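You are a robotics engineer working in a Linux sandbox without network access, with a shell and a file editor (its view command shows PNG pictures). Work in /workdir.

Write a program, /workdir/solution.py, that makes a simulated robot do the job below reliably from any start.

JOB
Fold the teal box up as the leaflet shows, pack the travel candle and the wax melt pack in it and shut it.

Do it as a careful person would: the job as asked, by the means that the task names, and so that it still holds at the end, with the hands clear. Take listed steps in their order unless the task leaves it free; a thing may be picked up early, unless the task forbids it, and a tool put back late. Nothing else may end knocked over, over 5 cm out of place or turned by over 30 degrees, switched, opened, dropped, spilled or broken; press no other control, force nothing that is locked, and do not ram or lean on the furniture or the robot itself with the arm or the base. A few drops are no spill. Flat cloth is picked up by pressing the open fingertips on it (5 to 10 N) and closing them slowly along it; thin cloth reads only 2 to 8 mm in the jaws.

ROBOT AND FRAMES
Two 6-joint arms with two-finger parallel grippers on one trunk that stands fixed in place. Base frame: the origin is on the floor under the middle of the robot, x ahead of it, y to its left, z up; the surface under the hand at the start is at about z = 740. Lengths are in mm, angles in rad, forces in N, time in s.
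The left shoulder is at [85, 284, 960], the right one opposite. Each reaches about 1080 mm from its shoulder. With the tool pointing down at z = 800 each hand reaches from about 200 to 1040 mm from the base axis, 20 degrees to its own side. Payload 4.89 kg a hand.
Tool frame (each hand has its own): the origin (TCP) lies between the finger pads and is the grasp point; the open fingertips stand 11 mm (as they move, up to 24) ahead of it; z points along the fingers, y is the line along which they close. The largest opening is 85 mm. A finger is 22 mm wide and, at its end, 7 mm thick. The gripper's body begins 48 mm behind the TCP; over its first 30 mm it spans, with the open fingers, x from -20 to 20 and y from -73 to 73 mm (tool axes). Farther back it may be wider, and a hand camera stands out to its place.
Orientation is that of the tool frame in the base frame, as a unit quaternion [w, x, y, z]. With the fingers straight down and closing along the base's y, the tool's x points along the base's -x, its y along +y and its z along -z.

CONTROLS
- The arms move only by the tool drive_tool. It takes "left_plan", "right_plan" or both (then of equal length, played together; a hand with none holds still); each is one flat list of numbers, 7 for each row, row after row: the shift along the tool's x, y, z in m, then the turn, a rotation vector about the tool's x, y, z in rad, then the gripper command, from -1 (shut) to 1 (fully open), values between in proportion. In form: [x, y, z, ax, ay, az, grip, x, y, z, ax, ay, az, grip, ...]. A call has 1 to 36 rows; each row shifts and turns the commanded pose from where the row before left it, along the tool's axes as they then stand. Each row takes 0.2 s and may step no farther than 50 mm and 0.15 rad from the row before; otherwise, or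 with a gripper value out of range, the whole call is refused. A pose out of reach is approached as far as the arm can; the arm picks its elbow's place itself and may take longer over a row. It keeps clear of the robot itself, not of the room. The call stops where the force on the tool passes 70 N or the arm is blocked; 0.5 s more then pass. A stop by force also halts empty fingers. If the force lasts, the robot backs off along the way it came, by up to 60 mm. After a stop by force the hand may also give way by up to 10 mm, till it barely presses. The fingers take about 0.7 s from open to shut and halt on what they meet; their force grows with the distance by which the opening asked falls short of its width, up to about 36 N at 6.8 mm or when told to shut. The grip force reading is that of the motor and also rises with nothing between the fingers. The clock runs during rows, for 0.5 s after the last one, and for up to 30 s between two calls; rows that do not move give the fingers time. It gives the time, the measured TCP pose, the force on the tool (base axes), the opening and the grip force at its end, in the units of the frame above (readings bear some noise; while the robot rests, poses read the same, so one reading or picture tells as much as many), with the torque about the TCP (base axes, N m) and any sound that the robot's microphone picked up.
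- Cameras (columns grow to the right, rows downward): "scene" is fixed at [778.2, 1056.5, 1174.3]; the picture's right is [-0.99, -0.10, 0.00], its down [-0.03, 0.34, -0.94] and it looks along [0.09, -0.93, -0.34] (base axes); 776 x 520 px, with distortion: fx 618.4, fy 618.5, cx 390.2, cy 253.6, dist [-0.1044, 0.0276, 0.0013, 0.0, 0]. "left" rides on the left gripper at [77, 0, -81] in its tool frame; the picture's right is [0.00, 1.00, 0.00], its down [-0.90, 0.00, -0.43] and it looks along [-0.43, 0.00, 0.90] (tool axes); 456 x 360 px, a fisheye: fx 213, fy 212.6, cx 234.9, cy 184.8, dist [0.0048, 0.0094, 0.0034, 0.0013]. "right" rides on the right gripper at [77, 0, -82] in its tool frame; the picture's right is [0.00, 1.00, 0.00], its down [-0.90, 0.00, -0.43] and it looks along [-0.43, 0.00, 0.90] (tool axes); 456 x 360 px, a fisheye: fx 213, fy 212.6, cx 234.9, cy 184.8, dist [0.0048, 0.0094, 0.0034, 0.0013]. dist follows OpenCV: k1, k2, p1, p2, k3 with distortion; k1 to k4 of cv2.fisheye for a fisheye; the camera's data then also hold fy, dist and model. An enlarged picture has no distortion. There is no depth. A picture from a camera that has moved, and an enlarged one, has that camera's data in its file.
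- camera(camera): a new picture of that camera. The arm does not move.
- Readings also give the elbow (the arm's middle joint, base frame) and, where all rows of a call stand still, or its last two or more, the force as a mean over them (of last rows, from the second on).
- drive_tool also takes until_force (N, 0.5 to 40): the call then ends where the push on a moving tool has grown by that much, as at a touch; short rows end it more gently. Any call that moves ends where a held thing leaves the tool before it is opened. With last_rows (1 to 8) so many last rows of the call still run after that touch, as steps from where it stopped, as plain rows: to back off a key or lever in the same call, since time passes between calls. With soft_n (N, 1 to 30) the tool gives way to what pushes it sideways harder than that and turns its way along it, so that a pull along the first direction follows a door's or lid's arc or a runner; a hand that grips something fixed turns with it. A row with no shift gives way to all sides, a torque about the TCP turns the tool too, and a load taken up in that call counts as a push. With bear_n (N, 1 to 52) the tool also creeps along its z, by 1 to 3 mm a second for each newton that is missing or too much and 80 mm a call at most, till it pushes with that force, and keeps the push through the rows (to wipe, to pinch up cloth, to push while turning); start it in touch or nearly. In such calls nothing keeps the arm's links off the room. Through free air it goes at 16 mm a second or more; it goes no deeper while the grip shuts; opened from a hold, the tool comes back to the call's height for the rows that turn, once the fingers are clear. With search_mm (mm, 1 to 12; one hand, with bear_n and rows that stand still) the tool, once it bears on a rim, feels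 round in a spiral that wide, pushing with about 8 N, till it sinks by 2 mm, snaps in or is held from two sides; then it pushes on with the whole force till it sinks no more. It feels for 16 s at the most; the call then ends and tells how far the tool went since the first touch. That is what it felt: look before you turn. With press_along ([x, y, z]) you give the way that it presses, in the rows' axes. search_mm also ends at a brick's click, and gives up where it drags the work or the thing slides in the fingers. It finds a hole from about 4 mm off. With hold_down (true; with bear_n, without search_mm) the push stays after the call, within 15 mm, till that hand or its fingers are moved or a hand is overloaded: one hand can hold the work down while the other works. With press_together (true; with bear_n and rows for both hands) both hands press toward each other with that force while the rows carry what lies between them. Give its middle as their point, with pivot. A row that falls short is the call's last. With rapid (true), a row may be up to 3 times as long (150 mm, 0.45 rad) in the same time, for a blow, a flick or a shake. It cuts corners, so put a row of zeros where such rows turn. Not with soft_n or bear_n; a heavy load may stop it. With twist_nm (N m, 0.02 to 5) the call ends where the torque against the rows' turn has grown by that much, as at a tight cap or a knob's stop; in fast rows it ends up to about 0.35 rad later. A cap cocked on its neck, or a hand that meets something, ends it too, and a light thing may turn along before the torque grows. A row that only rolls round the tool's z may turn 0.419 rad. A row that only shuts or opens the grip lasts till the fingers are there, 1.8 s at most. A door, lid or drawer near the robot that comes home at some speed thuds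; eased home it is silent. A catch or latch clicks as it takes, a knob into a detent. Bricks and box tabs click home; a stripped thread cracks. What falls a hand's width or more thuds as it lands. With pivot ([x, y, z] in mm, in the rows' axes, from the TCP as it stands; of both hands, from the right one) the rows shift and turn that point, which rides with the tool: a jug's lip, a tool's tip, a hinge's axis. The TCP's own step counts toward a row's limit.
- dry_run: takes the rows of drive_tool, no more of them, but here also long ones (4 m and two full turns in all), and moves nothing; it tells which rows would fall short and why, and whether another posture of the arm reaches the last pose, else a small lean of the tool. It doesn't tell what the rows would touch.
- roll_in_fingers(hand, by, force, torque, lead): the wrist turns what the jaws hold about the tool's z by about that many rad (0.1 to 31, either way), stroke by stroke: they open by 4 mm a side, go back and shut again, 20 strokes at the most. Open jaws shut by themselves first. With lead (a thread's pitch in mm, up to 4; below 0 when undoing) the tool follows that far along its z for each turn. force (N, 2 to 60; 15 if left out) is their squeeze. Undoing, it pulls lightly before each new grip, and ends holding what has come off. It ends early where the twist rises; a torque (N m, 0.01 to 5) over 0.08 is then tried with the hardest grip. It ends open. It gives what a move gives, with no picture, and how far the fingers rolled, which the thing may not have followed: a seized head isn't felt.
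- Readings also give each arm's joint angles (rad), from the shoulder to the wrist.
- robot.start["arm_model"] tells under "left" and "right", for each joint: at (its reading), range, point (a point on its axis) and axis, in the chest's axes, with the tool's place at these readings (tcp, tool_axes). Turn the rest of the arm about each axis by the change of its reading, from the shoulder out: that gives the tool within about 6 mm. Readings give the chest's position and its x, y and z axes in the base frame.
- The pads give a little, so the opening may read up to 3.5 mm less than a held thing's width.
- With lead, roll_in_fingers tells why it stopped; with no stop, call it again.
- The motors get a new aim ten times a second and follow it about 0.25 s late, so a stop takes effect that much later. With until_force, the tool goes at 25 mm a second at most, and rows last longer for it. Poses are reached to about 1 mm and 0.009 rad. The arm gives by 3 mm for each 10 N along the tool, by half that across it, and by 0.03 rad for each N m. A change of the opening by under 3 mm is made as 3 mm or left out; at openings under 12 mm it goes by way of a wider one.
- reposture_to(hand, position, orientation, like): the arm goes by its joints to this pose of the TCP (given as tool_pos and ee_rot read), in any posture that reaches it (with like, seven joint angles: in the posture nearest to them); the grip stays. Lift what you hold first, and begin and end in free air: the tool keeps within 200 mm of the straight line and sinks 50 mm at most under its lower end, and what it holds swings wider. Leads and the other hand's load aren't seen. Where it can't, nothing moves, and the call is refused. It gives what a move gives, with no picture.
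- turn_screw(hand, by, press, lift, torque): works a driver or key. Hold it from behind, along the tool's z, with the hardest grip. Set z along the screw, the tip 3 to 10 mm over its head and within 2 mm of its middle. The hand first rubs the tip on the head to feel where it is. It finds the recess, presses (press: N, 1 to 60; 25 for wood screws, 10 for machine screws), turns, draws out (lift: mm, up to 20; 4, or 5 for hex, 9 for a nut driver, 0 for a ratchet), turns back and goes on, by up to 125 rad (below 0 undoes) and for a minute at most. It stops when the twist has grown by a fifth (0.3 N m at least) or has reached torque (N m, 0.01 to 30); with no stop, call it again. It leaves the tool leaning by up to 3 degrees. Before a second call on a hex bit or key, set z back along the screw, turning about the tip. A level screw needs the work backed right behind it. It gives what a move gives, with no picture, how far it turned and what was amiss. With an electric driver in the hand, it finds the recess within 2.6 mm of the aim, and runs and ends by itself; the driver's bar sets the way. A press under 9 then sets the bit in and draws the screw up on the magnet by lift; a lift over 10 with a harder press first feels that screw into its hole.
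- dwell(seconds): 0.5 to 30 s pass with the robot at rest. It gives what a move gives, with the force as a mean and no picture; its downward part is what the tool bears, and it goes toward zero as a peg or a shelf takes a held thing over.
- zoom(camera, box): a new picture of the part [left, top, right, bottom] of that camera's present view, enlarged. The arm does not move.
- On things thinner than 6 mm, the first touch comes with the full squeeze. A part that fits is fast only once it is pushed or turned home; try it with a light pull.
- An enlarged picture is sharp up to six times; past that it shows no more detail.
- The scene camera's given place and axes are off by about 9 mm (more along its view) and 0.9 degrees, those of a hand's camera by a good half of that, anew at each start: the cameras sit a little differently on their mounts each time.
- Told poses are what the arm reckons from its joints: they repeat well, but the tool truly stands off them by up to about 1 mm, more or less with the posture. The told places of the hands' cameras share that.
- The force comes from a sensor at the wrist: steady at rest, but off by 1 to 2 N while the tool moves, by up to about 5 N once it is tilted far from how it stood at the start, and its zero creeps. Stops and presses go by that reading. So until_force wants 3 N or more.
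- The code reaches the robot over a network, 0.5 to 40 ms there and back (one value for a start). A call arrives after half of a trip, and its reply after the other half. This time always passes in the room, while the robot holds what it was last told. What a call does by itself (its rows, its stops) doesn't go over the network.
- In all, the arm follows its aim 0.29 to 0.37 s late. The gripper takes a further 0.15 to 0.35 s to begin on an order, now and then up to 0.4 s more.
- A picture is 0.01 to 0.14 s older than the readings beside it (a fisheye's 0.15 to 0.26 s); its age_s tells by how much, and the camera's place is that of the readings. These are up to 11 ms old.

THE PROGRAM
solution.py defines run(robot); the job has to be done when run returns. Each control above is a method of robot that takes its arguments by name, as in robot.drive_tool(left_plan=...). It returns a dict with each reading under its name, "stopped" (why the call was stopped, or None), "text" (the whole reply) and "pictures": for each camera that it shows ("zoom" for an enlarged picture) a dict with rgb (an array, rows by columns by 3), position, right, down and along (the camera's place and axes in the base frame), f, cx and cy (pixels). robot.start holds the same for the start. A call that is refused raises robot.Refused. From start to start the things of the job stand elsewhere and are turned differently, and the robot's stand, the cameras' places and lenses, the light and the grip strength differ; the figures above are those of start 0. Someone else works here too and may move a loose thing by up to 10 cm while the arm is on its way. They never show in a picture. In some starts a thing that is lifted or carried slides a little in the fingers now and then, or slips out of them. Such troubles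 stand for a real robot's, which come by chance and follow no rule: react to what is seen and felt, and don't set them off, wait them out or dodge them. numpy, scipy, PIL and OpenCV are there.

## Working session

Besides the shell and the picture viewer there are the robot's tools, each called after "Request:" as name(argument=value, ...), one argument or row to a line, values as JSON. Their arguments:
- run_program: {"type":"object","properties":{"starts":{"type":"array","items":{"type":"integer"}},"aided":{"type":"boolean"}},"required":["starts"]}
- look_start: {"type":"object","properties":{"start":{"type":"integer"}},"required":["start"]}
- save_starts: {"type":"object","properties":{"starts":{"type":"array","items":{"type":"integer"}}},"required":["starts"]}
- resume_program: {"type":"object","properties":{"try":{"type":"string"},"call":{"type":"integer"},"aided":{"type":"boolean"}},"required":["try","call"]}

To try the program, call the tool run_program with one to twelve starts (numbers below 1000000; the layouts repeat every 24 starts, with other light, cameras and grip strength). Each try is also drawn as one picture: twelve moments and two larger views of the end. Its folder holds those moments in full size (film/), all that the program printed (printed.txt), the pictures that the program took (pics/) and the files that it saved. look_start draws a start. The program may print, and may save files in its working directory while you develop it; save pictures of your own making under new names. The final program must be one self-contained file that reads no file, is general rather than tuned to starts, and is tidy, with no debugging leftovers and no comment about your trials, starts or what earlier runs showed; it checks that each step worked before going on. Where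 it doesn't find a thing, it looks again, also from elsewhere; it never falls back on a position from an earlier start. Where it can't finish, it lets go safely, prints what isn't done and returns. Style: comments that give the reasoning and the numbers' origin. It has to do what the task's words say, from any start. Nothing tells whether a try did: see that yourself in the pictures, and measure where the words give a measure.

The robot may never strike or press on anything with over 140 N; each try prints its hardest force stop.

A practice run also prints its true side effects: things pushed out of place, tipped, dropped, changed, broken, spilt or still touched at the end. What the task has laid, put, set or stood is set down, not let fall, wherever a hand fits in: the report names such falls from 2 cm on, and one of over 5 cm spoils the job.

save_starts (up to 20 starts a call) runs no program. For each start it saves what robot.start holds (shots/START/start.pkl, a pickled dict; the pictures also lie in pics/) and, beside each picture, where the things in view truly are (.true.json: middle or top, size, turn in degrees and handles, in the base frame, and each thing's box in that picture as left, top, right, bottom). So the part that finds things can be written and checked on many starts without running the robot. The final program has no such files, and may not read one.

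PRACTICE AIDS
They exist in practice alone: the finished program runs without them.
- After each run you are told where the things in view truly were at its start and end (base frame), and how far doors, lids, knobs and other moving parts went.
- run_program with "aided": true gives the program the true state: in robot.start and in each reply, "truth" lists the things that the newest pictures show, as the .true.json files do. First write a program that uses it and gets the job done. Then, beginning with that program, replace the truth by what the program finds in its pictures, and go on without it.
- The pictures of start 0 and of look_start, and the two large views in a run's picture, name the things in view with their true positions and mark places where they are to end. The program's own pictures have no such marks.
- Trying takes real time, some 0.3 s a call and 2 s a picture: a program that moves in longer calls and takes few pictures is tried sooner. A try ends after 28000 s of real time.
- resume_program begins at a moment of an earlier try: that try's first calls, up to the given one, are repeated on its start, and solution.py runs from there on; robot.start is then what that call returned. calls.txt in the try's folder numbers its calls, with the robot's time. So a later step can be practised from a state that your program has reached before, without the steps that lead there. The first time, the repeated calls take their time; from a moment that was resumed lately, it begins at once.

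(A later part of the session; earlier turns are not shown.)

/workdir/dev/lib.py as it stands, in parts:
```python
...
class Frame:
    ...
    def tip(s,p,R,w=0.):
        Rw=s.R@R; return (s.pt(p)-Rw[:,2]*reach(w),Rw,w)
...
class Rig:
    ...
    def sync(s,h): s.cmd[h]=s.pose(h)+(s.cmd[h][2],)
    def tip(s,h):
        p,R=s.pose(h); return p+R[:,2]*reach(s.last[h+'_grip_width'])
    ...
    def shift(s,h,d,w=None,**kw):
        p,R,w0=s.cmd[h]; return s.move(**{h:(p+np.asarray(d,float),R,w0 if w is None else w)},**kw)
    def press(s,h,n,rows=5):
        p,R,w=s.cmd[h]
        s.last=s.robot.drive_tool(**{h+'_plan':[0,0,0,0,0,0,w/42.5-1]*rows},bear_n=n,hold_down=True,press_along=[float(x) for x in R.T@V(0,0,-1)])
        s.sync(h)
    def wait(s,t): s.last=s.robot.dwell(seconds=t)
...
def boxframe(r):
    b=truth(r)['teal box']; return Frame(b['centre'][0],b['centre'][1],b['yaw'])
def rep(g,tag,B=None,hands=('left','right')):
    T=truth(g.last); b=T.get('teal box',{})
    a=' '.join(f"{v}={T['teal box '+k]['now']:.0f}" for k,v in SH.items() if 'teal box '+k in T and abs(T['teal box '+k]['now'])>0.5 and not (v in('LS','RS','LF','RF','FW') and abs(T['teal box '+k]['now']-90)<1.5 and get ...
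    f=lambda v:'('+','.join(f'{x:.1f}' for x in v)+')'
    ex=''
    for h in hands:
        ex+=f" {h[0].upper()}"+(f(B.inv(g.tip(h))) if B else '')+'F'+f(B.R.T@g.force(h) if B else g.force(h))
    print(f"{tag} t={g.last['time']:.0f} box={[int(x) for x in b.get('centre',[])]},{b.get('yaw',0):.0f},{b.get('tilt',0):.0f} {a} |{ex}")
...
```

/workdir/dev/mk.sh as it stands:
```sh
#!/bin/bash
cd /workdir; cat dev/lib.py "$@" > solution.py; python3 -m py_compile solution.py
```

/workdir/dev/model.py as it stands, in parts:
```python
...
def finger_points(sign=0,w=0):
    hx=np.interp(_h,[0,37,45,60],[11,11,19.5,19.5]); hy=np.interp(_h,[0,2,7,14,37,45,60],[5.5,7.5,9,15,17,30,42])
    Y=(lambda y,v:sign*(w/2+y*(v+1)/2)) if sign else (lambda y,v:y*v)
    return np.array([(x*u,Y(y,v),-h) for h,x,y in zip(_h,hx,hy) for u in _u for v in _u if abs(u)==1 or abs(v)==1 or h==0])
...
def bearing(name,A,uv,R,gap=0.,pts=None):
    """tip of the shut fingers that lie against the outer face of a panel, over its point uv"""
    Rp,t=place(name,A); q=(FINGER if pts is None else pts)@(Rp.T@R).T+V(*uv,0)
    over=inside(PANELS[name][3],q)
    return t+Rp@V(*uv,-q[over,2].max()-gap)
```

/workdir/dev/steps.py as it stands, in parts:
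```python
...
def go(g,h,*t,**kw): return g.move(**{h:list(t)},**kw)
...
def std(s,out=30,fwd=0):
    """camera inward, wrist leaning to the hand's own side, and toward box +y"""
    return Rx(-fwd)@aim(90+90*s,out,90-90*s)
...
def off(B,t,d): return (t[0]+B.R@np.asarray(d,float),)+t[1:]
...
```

View /workdir/pics/leaf.png

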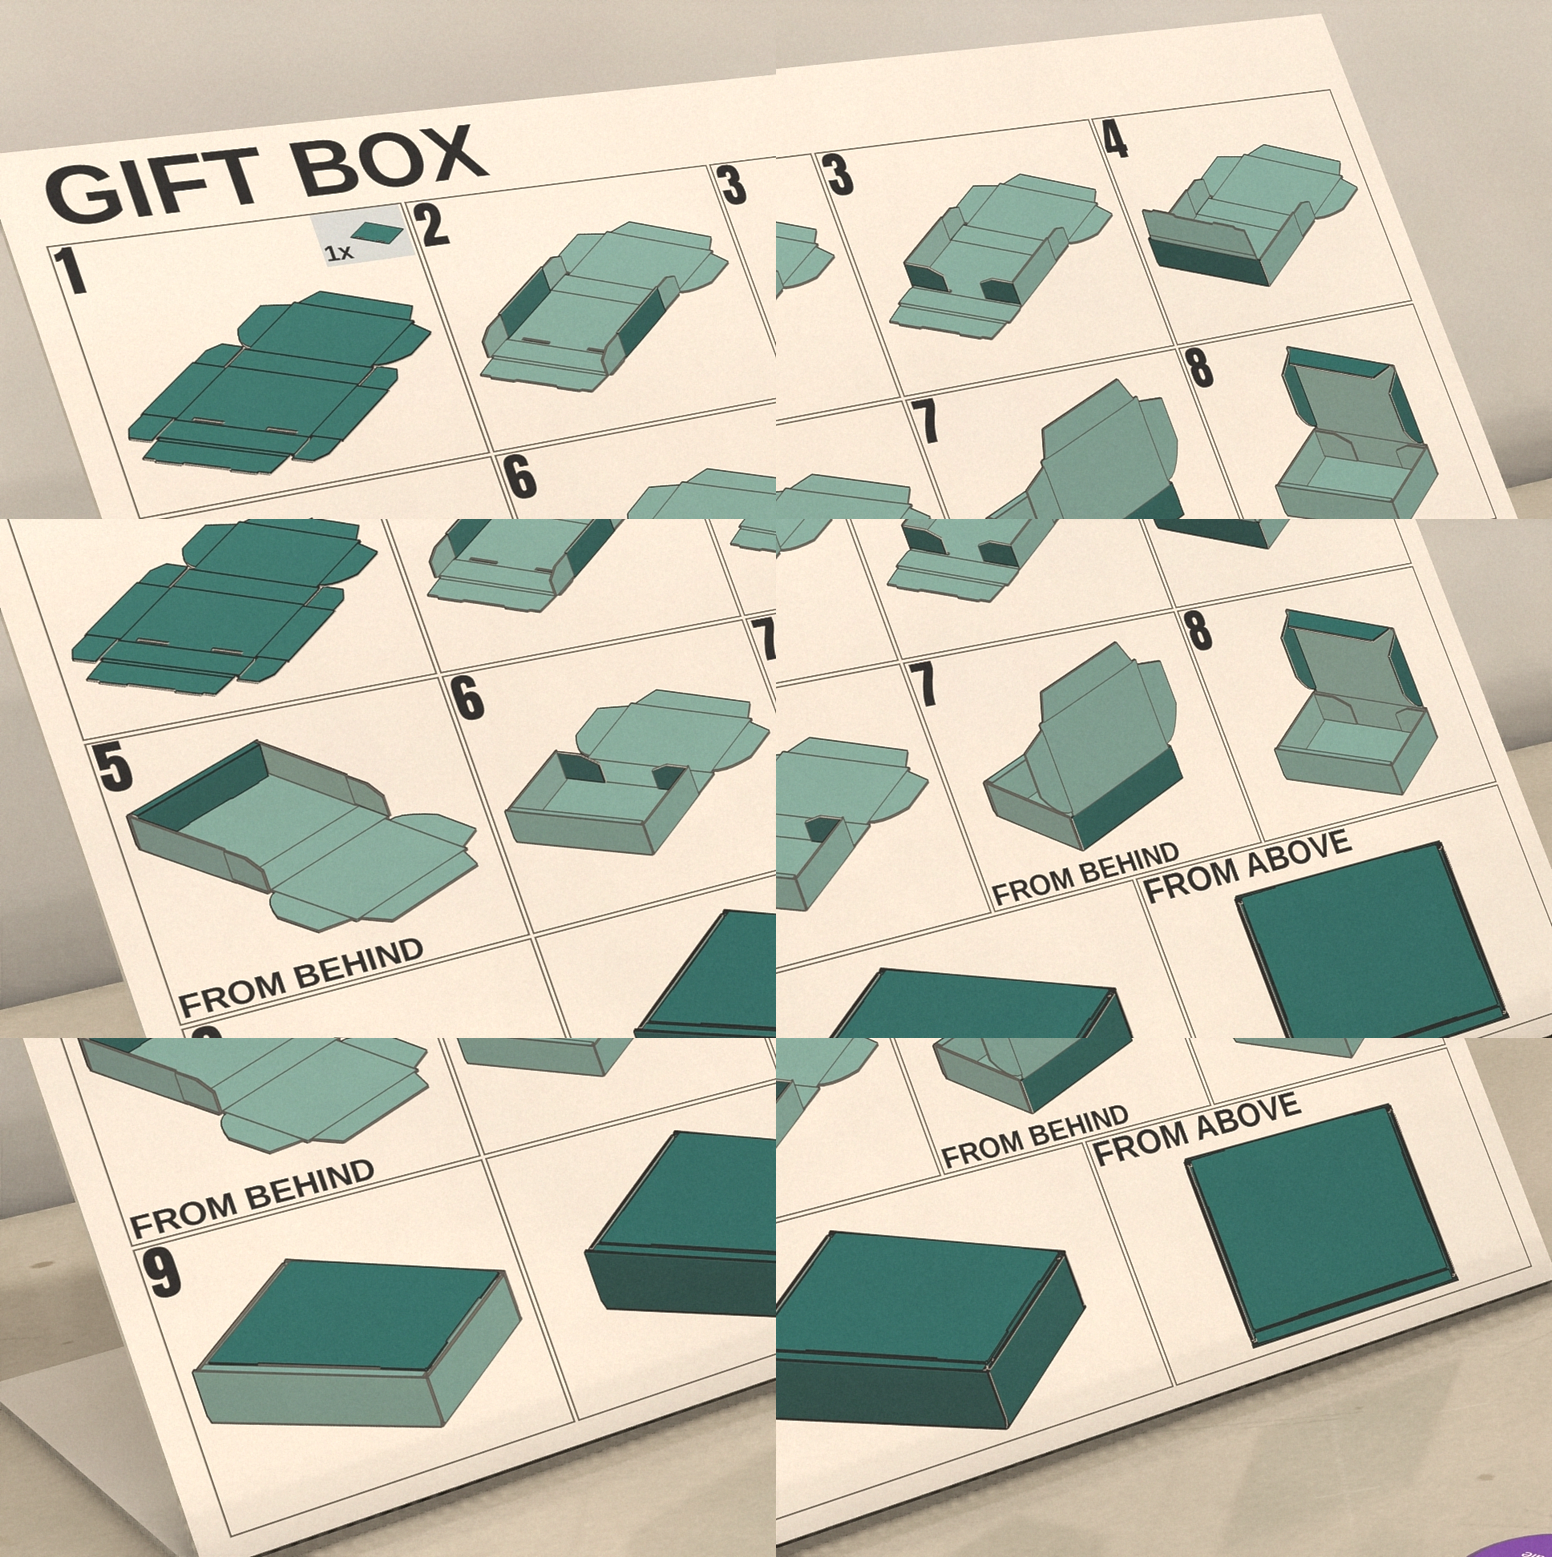

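View /workdir/pics/mosaic.png

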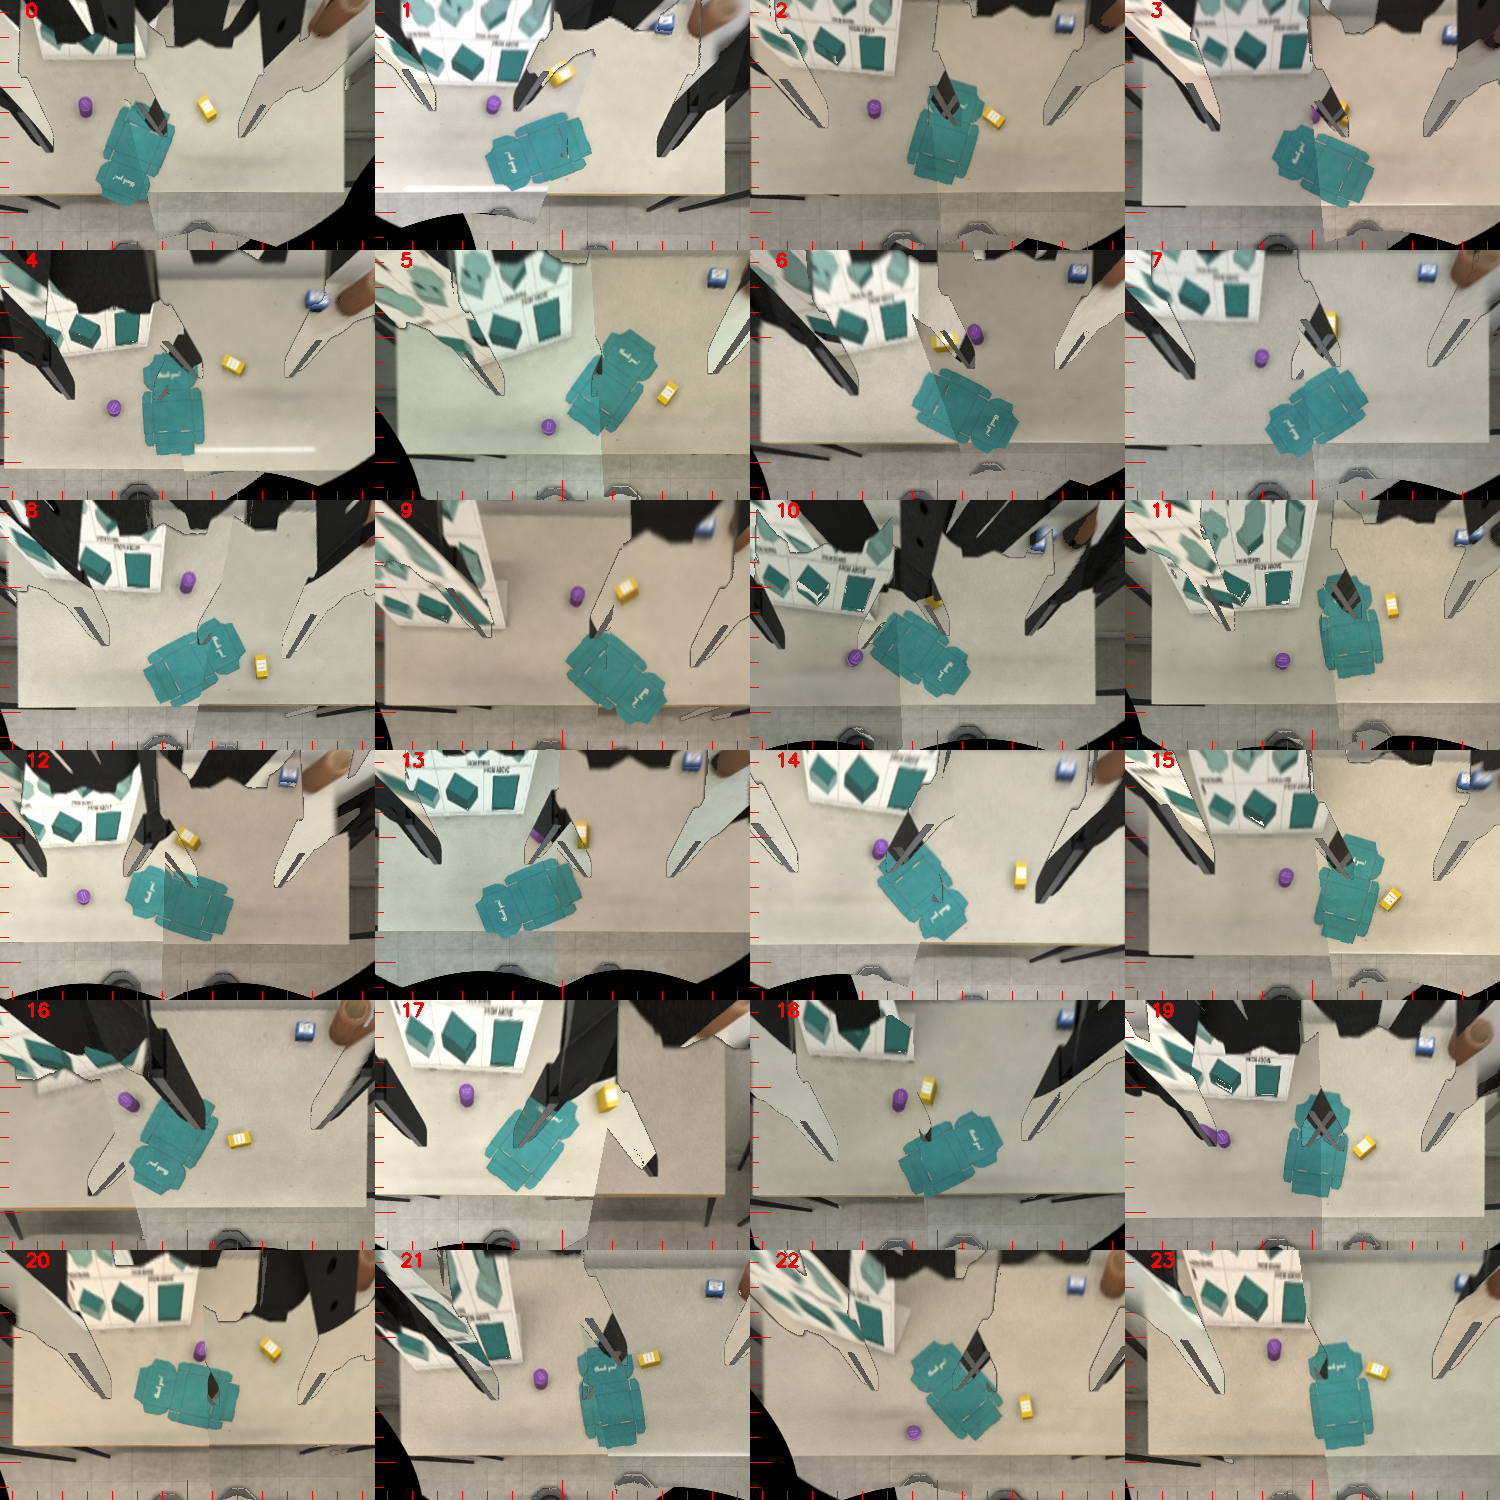

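View /workdir/start0/pics/000_scene.png

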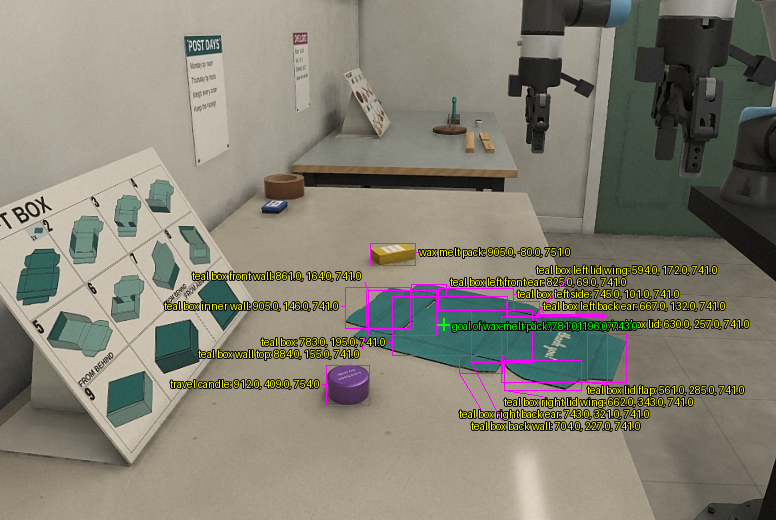

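```bash
cd /workdir; ls runs | tail -12; ls runs/035_start19/pics runs/033_start15/pics runs/034_start15/pics | grep png; python3 - <<'E'
import cv2,glob,numpy as np
f=sorted(glob.glob('runs/035_start19/pics/*.png'))[3:]+sorted(glob.glob('runs/033_start15/pics/*.png'))[-2:]+sorted(glob.glob('runs/034_start15/pics/*right.png'))[-2:]
f=[x for x in f if cv2.imread(x).shape[1]==456][-9:]
print(f)
ims=[cv2.imread(x) for x in f]
while len(ims)%3: ims.append(ims[0]*0)
cv2.imwrite('pics/sheet.png',np.vstack([np.hstack(ims[i:i+3]) for i in range(0,len(ims),3)]))
E
```

```text
028_start15
029_start15
030_start15
031_start15
032_start15
033_start15
034_start15
035_start19
035_start2
035_start23
035_start4
036_start4
212_right.png
246_right.png
247_right.png
249_right.png
256_right.png
260_right.png
265_right.png
271_right.png
278_right.png
279_scene.png
280_zoom.png
000_left.png
000_right.png
000_scene.png
037_left.png
047_left.png
064_right.png
073_right.png
101_left.png
['runs/035_start19/pics/037_left.png', 'runs/035_start19/pics/047_left.png', 'runs/035_start19/pics/064_right.png', 'runs/035_start19/pics/073_right.png', 'runs/035_start19/pics/101_left.png', 'runs/033_start15/pics/212_right.png', 'runs/033_start15/pics/246_right.png', 'runs/034_start15/pics/271_right.png', 'runs/034_start15/pics/278_right.png']
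```

View /workdir/pics/sheet.png

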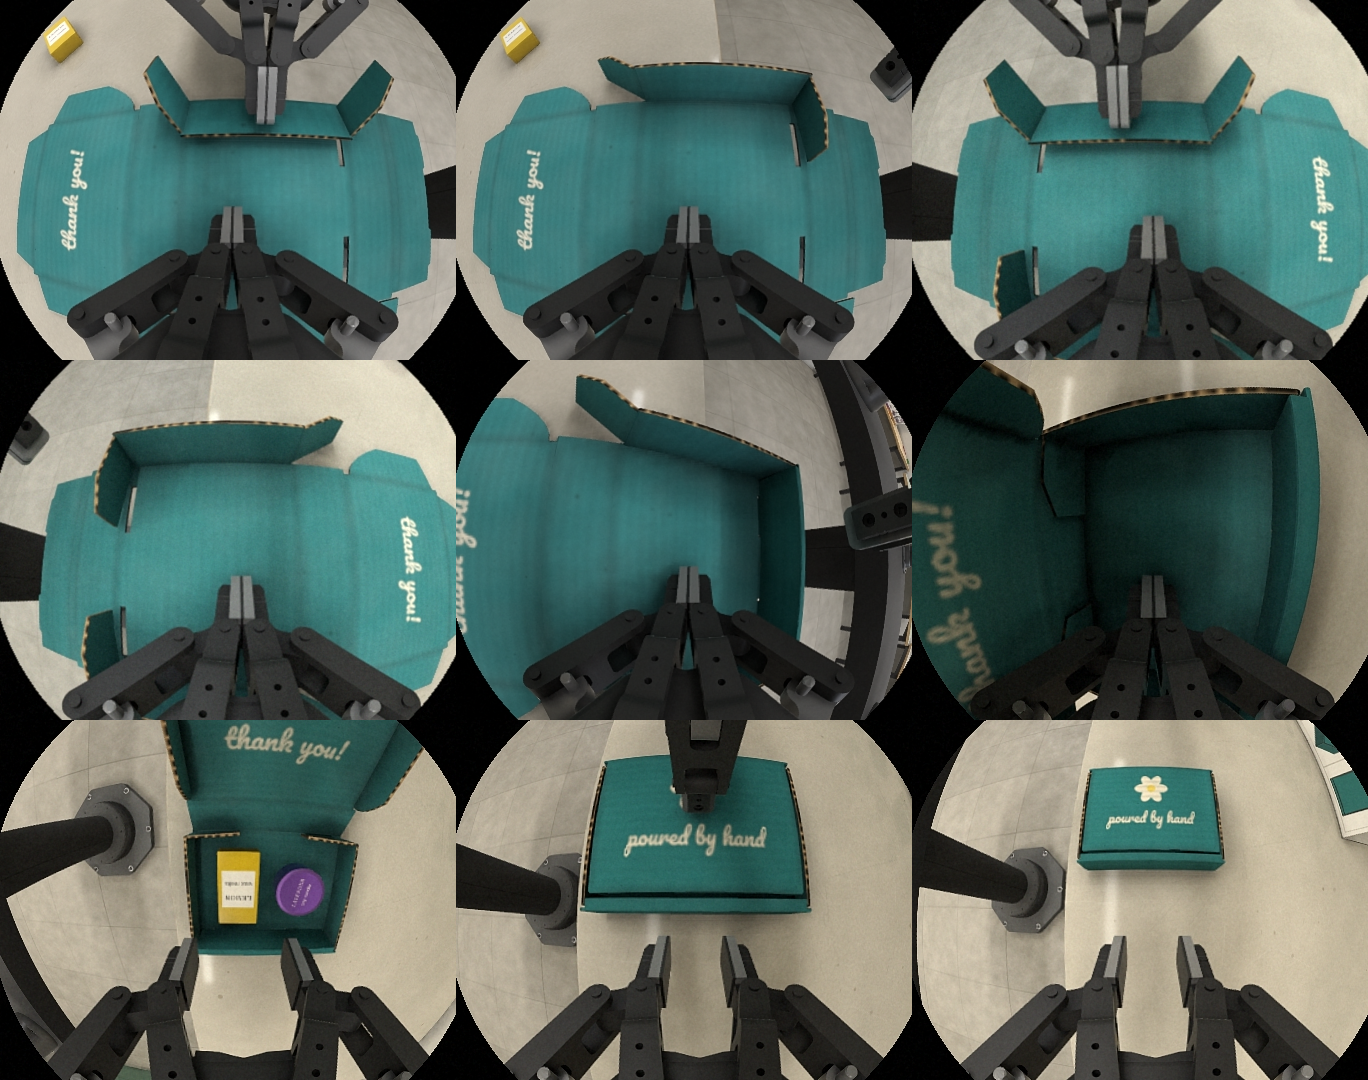

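```bash
cd /workdir; tail -16 runs/035_start2/printed.txt | cut -c1-220; tail -14 runs/035_start19/printed.txt | cut -c1-220; sed -n 60,70p runs/035_start2/calls.txt | cut -c1-200; ls runs/035_start2
```

```text
front 30 t=144 box=[584, 0, 741],-91,0 LS=83 RS=86 LF=87 RF=86 LB=-27 RB=-37 FW=16 | R(77.9,-105.3,-7.3)F(3.8,0.8,-3.5)
front 60 t=147 box=[584, 1, 741],-91,0 LS=83 RS=86 LF=87 RF=86 LB=-27 RB=-37 FW=56 | R(71.3,-97.6,18.0)F(3.3,-0.2,-4.0)
front 92 t=148 box=[585, 1, 741],-91,0 LS=83 RS=86 LF=90 RF=90 LB=-27 RB=-37 FW=91 WT=1 | R(70.7,-76.5,33.7)F(-0.0,-3.7,-1.0)
held t=152 box=[585, 0, 741],-91,0 LS=83 RS=86 LF=90 RF=90 LB=-27 RB=-37 FW=91 WT=1 | R(70.8,-75.7,33.6)F(0.3,-2.3,-0.9)
## call 66 front
up t=156 box=[585, 1, 741],-91,0 LS=83 RS=86 LF=89 RF=89 LB=-27 RB=-37 FW=87 WT=4 IW=3 | R(20.4,-96.9,74.7)F(-0.9,-1.3,0.4)
roll 60 t=158 box=[585, 1, 741],-91,0 LS=83 RS=86 LF=93 RF=93 LB=-27 RB=-37 FW=91 WT=32 IW=13 | R(20.2,-57.8,66.7)F(-2.0,-2.6,2.5)
roll 100 t=159 box=[586, 1, 741],-91,0 LS=86 RS=87 LF=98 RF=95 LB=-27 RB=-37 FW=91 WT=72 IW=13 | R(20.6,-48.8,45.7)F(-0.2,0.5,4.2)
roll 130 t=160 box=[586, 1, 741],-91,0 LS=91 RS=91 LF=94 RF=94 LB=-27 RB=-37 FW=91 WT=98 IW=18 | R(20.5,-52.2,30.1)F(-0.0,1.9,6.9)
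roll 150 t=162 box=[586, 1, 741],-91,0 LS=91 RS=91 LF=93 RF=93 LB=-27 RB=-37 FW=91 WT=98 IW=42 | R(20.9,-59.8,20.3)F(-0.1,1.4,4.3)
w 24 24.4 t=164 box=[586, 0, 741],-91,0 LS=91 RS=91 LF=90 RF=90 LB=-27 RB=-37 FW=89 WT=98 IW=55 | R(20.4,-53.5,13.6)F(-0.4,1.3,3.1)
w 19 22.0 t=165 box=[586, 0, 741],-91,0 LS=91 RS=91 LF=90 RF=90 LB=-27 RB=-37 FW=88 WT=97 IW=60 | R(20.4,-54.8,13.6)F(-1.0,5.6,0.3)
w 15 21.2 t=167 box=[585, 0, 741],-92,0 LS=91 RS=91 LF=90 RF=90 LB=-27 RB=-37 FW=88 WT=96 IW=62 | R(20.2,-55.7,13.9)F(-1.8,10.4,-4.9)
w 5 15.2 t=169 box=[585, 0, 741],-92,0 LS=91 RS=91 LF=90 RF=90 LB=-27 RB=-37 FW=89 WT=76 IW=93 | R(20.1,-58.9,15.4)F(-1.1,5.2,-6.3)
down 14.8 t=171 box=[585, 0, 741],-92,0 LS=91 RS=91 LF=90 RF=90 LB=-27 RB=-37 FW=89 WT=75 IW=94 | R(20.1,-58.9,15.4)F(-0.7,2.9,7.5)
free t=175 box=[585, 0, 741],-92,0 LS=90 RS=91 LF=87 RF=88 LB=-27 RB=-37 FW=52 WT=56 IW=50 | R(20.4,-59.7,88.9)F(-0.7,1.0,-0.7)
front 92 t=150 box=[487, 1, 741],-91,0 LS=85 RS=86 LF=90 RF=90 LB=-35 RB=-36 FW=91 | R(71.7,-75.9,33.1)F(2.2,-4.5,-2.3)
held t=153 box=[487, 0, 741],-91,0 LS=85 RS=86 LF=90 RF=90 LB=-35 RB=-36 FW=91 | R(71.5,-75.3,33.7)F(2.3,-3.6,-1.5)
## call 66 front
up t=157 box=[487, 1, 741],-91,0 LS=85 RS=86 LF=89 RF=89 LB=-35 RB=-36 FW=87 WT=4 IW=3 | R(20.8,-97.3,74.2)F(0.5,-1.4,0.2)
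roll 60 t=159 box=[487, 1, 741],-91,0 LS=85 RS=86 LF=92 RF=92 LB=-35 RB=-36 FW=91 WT=33 IW=13 | R(21.2,-58.3,66.2)F(1.6,-1.7,3.7)
roll 100 t=160 box=[487, 1, 741],-91,0 LS=87 RS=87 LF=95 RF=95 LB=-35 RB=-36 FW=91 WT=75 IW=13 | R(20.9,-48.7,44.6)F(1.4,-0.2,4.4)
roll 130 t=162 box=[487, 1, 741],-91,0 LS=91 RS=91 LF=94 RF=94 LB=-35 RB=-36 FW=91 WT=98 IW=20 | R(21.0,-52.4,29.2)F(0.6,1.5,6.9)
roll 150 t=163 box=[487, 1, 741],-91,0 LS=91 RS=91 LF=93 RF=93 LB=-35 RB=-36 FW=91 WT=98 IW=44 | R(20.6,-59.8,20.3)F(0.7,2.2,4.8)
w 24 24.0 t=165 box=[487, 1, 741],-91,0 LS=91 RS=91 LF=90 RF=90 LB=-35 RB=-36 FW=89 WT=98 IW=56 | R(20.9,-53.3,13.1)F(0.4,1.5,3.4)
w 19 21.9 t=167 box=[487, 1, 741],-91,0 LS=91 RS=91 LF=90 RF=90 LB=-35 RB=-36 FW=88 WT=97 IW=61 | R(20.9,-54.7,13.0)F(-0.4,7.3,0.2)
w 15 18.3 t=168 box=[487, 1, 741],-91,0 LS=91 RS=91 LF=90 RF=90 LB=-35 RB=-36 FW=88 WT=83 IW=81 | R(20.8,-56.9,13.7)F(-0.3,7.1,-1.8)
w 5 9.6 t=171 box=[487, 1, 741],-91,0 LS=91 RS=91 LF=90 RF=90 LB=-35 RB=-36 FW=90 WT=71 IW=109 | R(21.0,-60.6,14.8)F(0.8,0.8,-9.7)
down 9.6 t=173 box=[487, 1, 741],-91,0 LS=91 RS=91 LF=90 RF=90 LB=-35 RB=-36 FW=90 WT=71 IW=109 | R(20.9,-60.6,14.7)F(3.3,-1.8,4.4)
free t=176 box=[487, 1, 741],-91,0 LS=91 RS=91 LF=90 RF=90 LB=-35 RB=-36 FW=90 WT=77 IW=102 | R(21.1,-60.7,89.9)F(0.3,0.4,-0.3)
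60 138.8 s drive_tool
61 140.4 s drive_tool
62 142.9 s drive_tool
63 144.5 s drive_tool
64 146.6 s drive_tool
65 148.2 s drive_tool
66 151.7 s dwell
67 155.7 s drive_tool
68 157.6 s drive_tool
69 159.0 s drive_tool
70 160.2 s drive_tool
calls.txt
film
film.png
pics
printed.txt
solution.py
```

```bash
cd /workdir; cat > dev/e14.py <<'E'
def snd(g): return [l for l in g.last['text'].split('\n') if 'sound' in l.lower() or 'click' in l.lower()]
def lock2(g,B,h='right'):
    W=45; pts=finger_points(1,W)
    def P(a,fw=90):
        R=std(1,10,np.interp(a,[20,120],[-15,0])); wt=min(a*.6,85)
        return B.tip(bearing('IW',{'FW':fw,'WT':wt,'IW':a-wt},(20,-143),R,pts=pts*[1,1,1]-[0,W/2,0])-R[:,1]*W/2,R,W)
    go(g,h,off(B,g.cmd[h],[0,-45,-10]),off(B,P(0),[40,-60,-45]),off(B,P(0),[0,-50,-30]),P(0),step=15); rep(g,'up',B,[h])
    go(g,h,*[P(a) for a in range(30,141,10)],step=8); rep(g,'roll',B,[h])
    R=std(1,10)
    for yi,z,w in ((-33,12,45),(-37,8,45),(-43,8,35),(-47,8.5,30),(-51,9,28),(-55,10,26),(-59,11,26),(-62,12,26)):
        go(g,h,B.tip([20,yi-w/2,z],R,w),step=2,hold=4); rep(g,f'yi {yi} w {g.last[h+"_grip_width"]} {snd(g)}',B,[h])
    go(g,h,B.tip([20,-60.6,10],R,0),step=2,hold=5); rep(g,f'pinch {g.last[h+"_grip_width"]} {snd(g)}',B,[h])
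    go(g,h,B.tip([20,-60.6,10],R,30),step=3,hold=6); rep(g,f'open {snd(g)}',B,[h])
    go(g,h,B.tip([20,-60.6,70],R,30)); rep(g,'free',B,[h])
    go(g,h,B.tip([20,-57,70],R,0),B.tip([20,-57,52],R,0),hold=3); g.sync(h)
    g.shift(h,[0,0,-12],until_force=5,step=3); rep(g,f'touch {snd(g)}',B,[h])
    for d in (2,2,2): g.shift(h,[0,0,-d],hold=5); rep(g,f'seat {snd(g)}',B,[h])
    g.wait(3); g.shift(h,[0,0,40]); g.wait(3); rep(g,'seated',B,[h]); print(g.last.keys())
def run(robot):
    g=Rig(robot); B=boxframe(g.last); lock2(g,B)
E
dev/mk.sh dev/model.py dev/steps.py dev/e14.py
```

```text
(no output)
```

Request:
resume_program(
  try="035_start2",
  call=66,
  aided=true,
)

```text
start 2: the program crashed; ended at 196 s after 20 calls; force stops 0; side effects: gift post is still touched; picture: runs/037_start2/film.png
truly, at the start (base frame, mm): teal box middle [777.0, -17.0, 741.0], turned -107.0 degrees; travel candle middle [902.0, 254.0, 754.0], turned -113.0 degrees; teal box inside top [779.0, -17.0, 743.0], turned -107.0 degrees; wax melt pack middle [869.0, -218.0, 751.0], turned 143.0 degrees; teal box right front ear middle [665.0, -89.0, 741.0], turned to -0.0 degrees (shut 90.0, open 0.0); teal box right side middle [747.0, -115.0, 741.0], turned to 0.0 degrees (shut 90.0, open 0.0); teal box right back ear middle [828.0, -139.0, 741.0], turned to 0.0 degrees (shut 90.0, open 0.0); teal box front wall middle [696.0, 8.0, 741.0], turned to -0.0 degrees (shut 90.0, open 0.0); teal box left front ear middle [724.0, 106.0, 741.0], turned to -0.0 degrees (shut 90.0, open 0.0); teal box wall top middle [673.0, 15.0, 741.0], turned to -0.0 degrees (shut 90.0, open 0.0); teal box inner wall middle [651.0, 22.0, 741.0], turned to 0.0 degrees (shut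 90.0, open 0.0); teal box right lid wing middle [910.0, -154.0, 741.0], turned to 0.0 degrees (shut 90.0, open 0.0); teal box back wall middle [858.0, -42.0, 741.0], turned to -0.0 degrees (shut 90.0, open 0.0); teal box left side middle [807.0, 81.0, 741.0], turned to 0.0 degrees (shut 90.0, open 0.0); teal box lid middle [934.0, -65.0, 741.0], turned to -0.0 degrees (shut 90.0, open 0.0)
truly, at the end (base frame, mm): teal box middle [584.0, 0.0, 741.0], turned -94.0 degrees; travel candle middle [902.0, 254.0, 754.0], turned -113.0 degrees; teal box inside top [586.0, 0.0, 743.0], turned -94.0 degrees; wax melt pack middle [869.0, -218.0, 751.0], turned 143.0 degrees; teal box inner wall middle [509.0, 6.0, 789.0], turned to 42.0 degrees (shut 90.0, open 0.0); teal box back wall middle [669.0, -6.0, 741.0], turned to -0.0 degrees (shut 90.0, open 0.0); teal box left side middle [590.0, 82.0, 762.0], turned to 90.0 degrees (shut 90.0, open 0.0); teal box wall top middle [492.0, 7.0, 774.0], turned to 56.9 degrees (shut 90.0, open 0.0); teal box right front ear middle [518.0, -50.0, 762.0], turned to 87.1 degrees (shut 90.0, open 0.0); teal box left front ear middle [526.0, 61.0, 762.0], turned to 86.7 degrees (shut 90.0, open 0.0); teal box left back ear middle [672.0, 86.0, 762.0], turned to -26.9 degrees (shut 90.0, open 0.0); teal box front wall middle [505.0, 6.0, 756.0], turned to 44.4 degrees (shut 90.0, open 0.0); teal box right side middle [578.0, -81.0, 762.0], turned to 90.7 degrees (shut 90.0, open 0.0); teal box right back ear middle [656.0, -100.0, 762.0], turned to -36.8 degrees (shut 90.0, open 0.0); teal box lid middle [748.0, -12.0, 742.0], turned to 0.0 degrees (shut 90.0, open 0.0); teal box left lid wing middle [757.0, 80.0, 742.0], turned to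 0.0 degrees (shut 90.0, open 0.0)
truly, parts that move: teal box right front ear turns from 90 (shut) to 0 (open) degrees: -0 at the start, -69.8 to 150.1 on the way, 87.1 at the end; teal box right side turns from 90 (shut) to 0 (open) degrees: 0 at the start, 0 to 157.9 on the way, 90.7 at the end; teal box right back ear turns from 90 (shut) to 0 (open) degrees: 0 at the start, -69.7 to 0 on the way, -36.8 at the end; teal box front wall turns from 90 (shut) to 0 (open) degrees: -0 at the start, -1.5 to 90.8 on the way, 44.4 at the end; teal box left front ear turns from 90 (shut) to 0 (open) degrees: -0 at the start, -57.6 to 152.2 on the way, 86.7 at the end; teal box wall top turns from 90 (shut) to 0 (open) degrees: -0 at the start, -0 to 98.5 on the way, 56.9 at the end; teal box inner wall turns from 90 (shut) to 0 (open) degrees: 0 at the start, 0 to 75.3 on the way, 42 at the end; teal box right lid wing turns from 90 (shut) to 0 (open) degrees: 0 at the start, 0 to 0 on the way, 0 at the end
, 0, 741],-93,0 LS=91 RS=91 LF=90 RF=90 LB=-27 RB=-37 FW=88 WT=96 IW=61 | R(19.3,-61.0,11.5)F(-1.9,13.3,-0.4)
yi -59 w 29.6 [] t=173 box=[582, 0, 741],-94,0 LS=91 RS=91 LF=90 RF=90 LB=-27 RB=-37 FW=88 WT=95 IW=62 | R(19.0,-64.4,12.3)F(-3.8,17.4,-2.0)
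yi -62 w 30.0 [] t=174 box=[581, 0, 741],-94,0 LS=91 RS=91 LF=90 RF=90 LB=-27 RB=-37 FW=88 WT=94 IW=64 | R(19.1,-66.4,13.3)F(-3.7,18.7,-2.0)
pinch 20.0 [] t=178 box=[582, 0, 741],-94,0 LS=91 RS=91 LF=90 RF=90 LB=-27 RB=-37 FW=90 WT=86 IW=75 | R(19.2,-60.2,13.6)F(1.2,-7.6,8.8)
open [] t=181 box=[583, 0, 741],-94,0 LS=90 RS=91 LF=89 RF=89 LB=-27 RB=-37 FW=88 WT=86 IW=68 | R(19.2,-59.3,11.0)F(0.2,2.5,1.2)
free t=183 box=[583, 0, 741],-94,0 LS=90 RS=91 LF=87 RF=88 LB=-27 RB=-37 FW=52 WT=57 IW=42 | R(18.7,-58.9,69.3)F(-1.0,0.2,-0.4)
touch [] t=186 box=[583, 0, 741],-94,0 LS=91 RS=91 LF=87 RF=87 LB=-27 RB=-37 FW=41 WT=71 IW=54 | R(18.9,-55.4,47.4)F(-0.8,1.0,0.8)
seat [] t=188 box=[583, 0, 741],-94,0 LS=91 RS=91 LF=87 RF=87 LB=-27 RB=-37 FW=42 WT=71 IW=54 | R(18.8,-54.8,47.0)F(-1.7,0.9,4.9)
seat [] t=190 box=[584, 0, 741],-94,0 LS=91 RS=91 LF=88 RF=87 LB=-27 RB=-37 FW=42 WT=71 IW=54 | R(18.8,-54.7,46.9)F(-0.2,0.9,8.0)
seat [] t=191 box=[584, 0, 742],-94,0 LS=91 RS=91 LF=90 RF=89 LB=-27 RB=-37 FW=42 WT=71 IW=55 | R(18.7,-54.3,46.6)F(0.2,0.1,12.2)
STOP stopped in row 2 (right hand): the held thing left the tool; the commanded pose is now the measured one
Traceback (most recent call last):
  File "solution.py", line 330, in run
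    g=Rig(robot); B=boxframe(g.last); lock2(g,B)
                                      ~~~~~^^^^^
  File "solution.py", line 328, in lock2
    g.wait(3); g.shift(h,[0,0,40]); g.wait(3); rep(g,'seated',B,[h]); print(g.last.keys())
               ~~~~~~~^^^^^^^^^^^^
  File "solution.py", line 74, in shift
    p,R,w0=s.cmd[h]; return s.move(**{h:(p+np.asarray(d,float),R,w0 if w is None else w)},**kw)
                            ~~~~~~^^^^^^^^^^^^^^^^^^^^^^^^^^^^^^^^^^^^^^^^^^^^^^^^^^^^^^^^^^^^^
  File "solution.py", line 70, in move
    if not ('until_force' in kw and 'as was asked' in (s.last['stopped'] or '')): raise RuntimeError('move failed')
                                                                                  ^^^^^^^^^^^^^^^^^^^^^^^^^^^^^^^^^
RuntimeError: move failed
```

```bash
cd /workdir; head -9 runs/037_start2/printed.txt | cut -c1-200; tail -8 runs/035_start23/printed.txt | cut -c1-200; tail -12 runs/027_start15/printed.txt | cut -c1-200
```

```text
up t=156 box=[585, 1, 741],-91,0 LS=83 RS=86 LF=89 RF=89 LB=-27 RB=-37 FW=87 WT=4 IW=3 | R(19.7,-96.9,74.8)F(-0.4,-1.6,0.3)
roll t=159 box=[586, 1, 741],-91,0 LS=91 RS=91 LF=94 RF=94 LB=-27 RB=-37 FW=91 WT=98 IW=30 | R(20.0,-55.6,25.0)F(-0.3,1.6,6.8)
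yi -33 w 46.0 [] t=162 box=[586, 1, 741],-91,0 LS=91 RS=91 LF=92 RF=92 LB=-27 RB=-37 FW=91 WT=98 IW=39 | R(19.9,-52.7,13.8)F(-1.1,2.5,3.4)
yi -37 w 46.0 [] t=164 box=[586, 0, 741],-91,0 LS=91 RS=91 LF=90 RF=90 LB=-27 RB=-37 FW=91 WT=98 IW=46 | R(19.5,-56.3,9.6)F(-0.9,2.1,3.3)
yi -43 w 36.0 [] t=165 box=[586, 0, 741],-91,0 LS=91 RS=91 LF=90 RF=90 LB=-27 RB=-37 FW=90 WT=98 IW=55 | R(19.3,-57.1,8.6)F(0.0,4.1,0.6)
yi -47 w 31.2 [] t=167 box=[585, 0, 741],-91,0 LS=91 RS=91 LF=90 RF=90 LB=-27 RB=-37 FW=88 WT=97 IW=60 | R(19.7,-57.9,9.3)F(-1.0,6.2,-0.1)
yi -51 w 31.2 [] t=169 box=[585, 0, 741],-92,0 LS=91 RS=91 LF=90 RF=90 LB=-27 RB=-37 FW=88 WT=97 IW=60 | R(19.6,-58.8,9.6)F(-1.1,11.6,-1.7)
yi -55 w 28.8 [] t=171 box=[583, 0, 741],-93,0 LS=91 RS=91 LF=90 RF=90 LB=-27 RB=-37 FW=88 WT=96 IW=61 | R(19.3,-61.0,11.5)F(-1.9,13.3,-0.4)
yi -59 w 29.6 [] t=173 box=[582, 0, 741],-94,0 LS=91 RS=91 LF=90 RF=90 LB=-27 RB=-37 FW=88 WT=95 IW=62 | R(19.0,-64.4,12.3)F(-3.8,17.4,-2.0)
roll 130 t=165 box=[531, 0, 741],-92,0 LS=90 RS=90 LF=92 RF=92 LB=-36 RB=-37 FW=91 WT=98 IW=17 | R(20.1,-52.2,29.9)F(0.8,1.7,5.8)
roll 150 t=166 box=[531, 0, 741],-92,0 LS=90 RS=90 LF=91 RF=91 LB=-36 RB=-37 FW=91 WT=98 IW=42 | R(19.9,-60.0,20.0)F(0.5,1.8,3.6)
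w 24 24.8 t=168 box=[531, 0, 741],-92,0 LS=90 RS=90 LF=90 RF=90 LB=-36 RB=-37 FW=90 WT=98 IW=54 | R(20.1,-53.3,13.6)F(1.3,0.1,3.0)
w 19 22.0 t=170 box=[531, 0, 741],-92,0 LS=90 RS=90 LF=90 RF=90 LB=-36 RB=-37 FW=88 WT=97 IW=60 | R(20.0,-55.6,13.5)F(-0.5,5.0,-2.0)
w 15 19.6 t=172 box=[531, 0, 741],-92,0 LS=90 RS=90 LF=90 RF=90 LB=-36 RB=-37 FW=88 WT=89 IW=72 | R(20.1,-56.8,14.1)F(0.3,6.9,-6.1)
w 5 9.6 t=175 box=[531, 0, 741],-92,0 LS=90 RS=90 LF=90 RF=90 LB=-36 RB=-37 FW=90 WT=72 IW=109 | R(20.2,-61.0,15.8)F(1.5,0.0,-6.7)
down 9.6 t=177 box=[531, 0, 741],-92,0 LS=90 RS=90 LF=90 RF=90 LB=-36 RB=-37 FW=90 WT=74 IW=106 | R(20.1,-60.6,15.4)F(3.9,-4.8,7.5)
free t=181 box=[531, 0, 741],-92,0 LS=90 RS=90 LF=90 RF=90 LB=-36 RB=-37 FW=89 WT=78 IW=101 | R(20.3,-60.6,90.0)F(0.5,-0.3,-0.3)
w 19 t=168 box=[541, 2, 741],-93,0 LS=90 RS=90 LF=90 RF=90 LB=-37 RB=-36 FW=90 WT=97 IW=59 | R(20.0,-55.6,14.2)F(-0.8,-1.8,2.9)
    22.4 12.7 []
w 15 t=170 box=[541, 2, 741],-93,0 LS=90 RS=90 LF=90 RF=90 LB=-37 RB=-36 FW=89 WT=90 IW=71 | R(20.1,-57.0,14.6)F(0.0,1.1,-4.0)
    20.0 21.7 []
w 5 t=172 box=[542, 1, 741],-93,0 LS=90 RS=90 LF=90 RF=90 LB=-37 RB=-36 FW=90 WT=70 IW=110 | R(20.5,-60.3,15.6)F(2.5,-4.2,-4.6)
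    9.6 27.9 []
## call 9 pinched
down t=175 box=[542, 1, 741],-92,0 LS=90 RS=90 LF=90 RF=90 LB=-37 RB=-36 FW=90 WT=70 IW=110 | R(20.5,-59.9,15.6)F(4.3,-8.2,10.3)
    9.6 27.9 []
open t=177 box=[542, 1, 741],-92,0 LS=90 RS=90 LF=90 RF=90 LB=-37 RB=-36 FW=90 WT=76 IW=103 | R(20.3,-58.3,13.6)F(-0.2,-0.2,1.6)
    30.4 0.1 []
free t=178 box=[542, 1, 741],-92,0 LS=90 RS=90 LF=90 RF=90 LB=-37 RB=-36 FW=90 WT=76 IW=102 | R(20.3,-59.0,89.3)F(-0.6,-0.0,1.0)
```

```bash
cd /workdir; cat > dev/e14.py <<'E'
def snd(g): return [g.last[k] for k in g.last if 'sound' in k.lower()]
def lock2(g,B,h='right'):
    W=45; pts=finger_points(1,W)
    def P(a,fw=90):
        R=std(1,10,np.interp(a,[20,120],[-15,0])); wt=min(a*.6,85)
        return B.tip(bearing('IW',{'FW':fw,'WT':wt,'IW':a-wt},(15,-143),R,pts=pts*[1,1,1]-[0,W/2,0])-R[:,1]*W/2,R,W)
    go(g,h,off(B,g.cmd[h],[0,-45,-10]),off(B,P(0),[40,-60,-45]),off(B,P(0),[0,-50,-30]),P(0),step=15); rep(g,'up',B,[h])
    go(g,h,*[P(a) for a in range(30,141,10)],step=8); rep(g,'roll',B,[h])
    R=std(1,10)
    for y,z,w in ((-55.5,12,45),(-59.5,7,45),(-58,7,28),(-59,9,0),(-61,11,0),(-62,13,0)):
        go(g,h,B.tip([15,y,z],R,w),step=2,hold=4 if w else 12); rep(g,f'y {y} w {g.last[h+"_grip_width"]} {g.last[h+"_finger_force"]} {snd(g)}',B)
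    go(g,h,B.tip([15,-60.6,9],R,30),step=3,hold=6); rep(g,f'open {snd(g)}',B,[h])
    go(g,h,B.tip([15,-60.6,70],R,30)); rep(g,'free',B,[h])
    go(g,h,B.tip([15,-57,70],R,0),B.tip([15,-57,52],R,0),hold=3); g.sync(h)
    g.shift(h,[0,0,-12],until_force=5,step=3); rep(g,f'touch {snd(g)}',B,[h])
    for d in (2,2,2): g.shift(h,[0,0,-d],hold=5); rep(g,f'seat {snd(g)}',B,[h])
    print(g.last['text']); g.wait(3); g.shift(h,[0,0,40]); g.wait(3); rep(g,'seated',B,[h])
def run(robot):
    g=Rig(robot); B=boxframe(g.last); g.press('left',42); lock2(g,B)
E
dev/mk.sh dev/model.py dev/steps.py dev/e14.py
```

```text
(no output)
```

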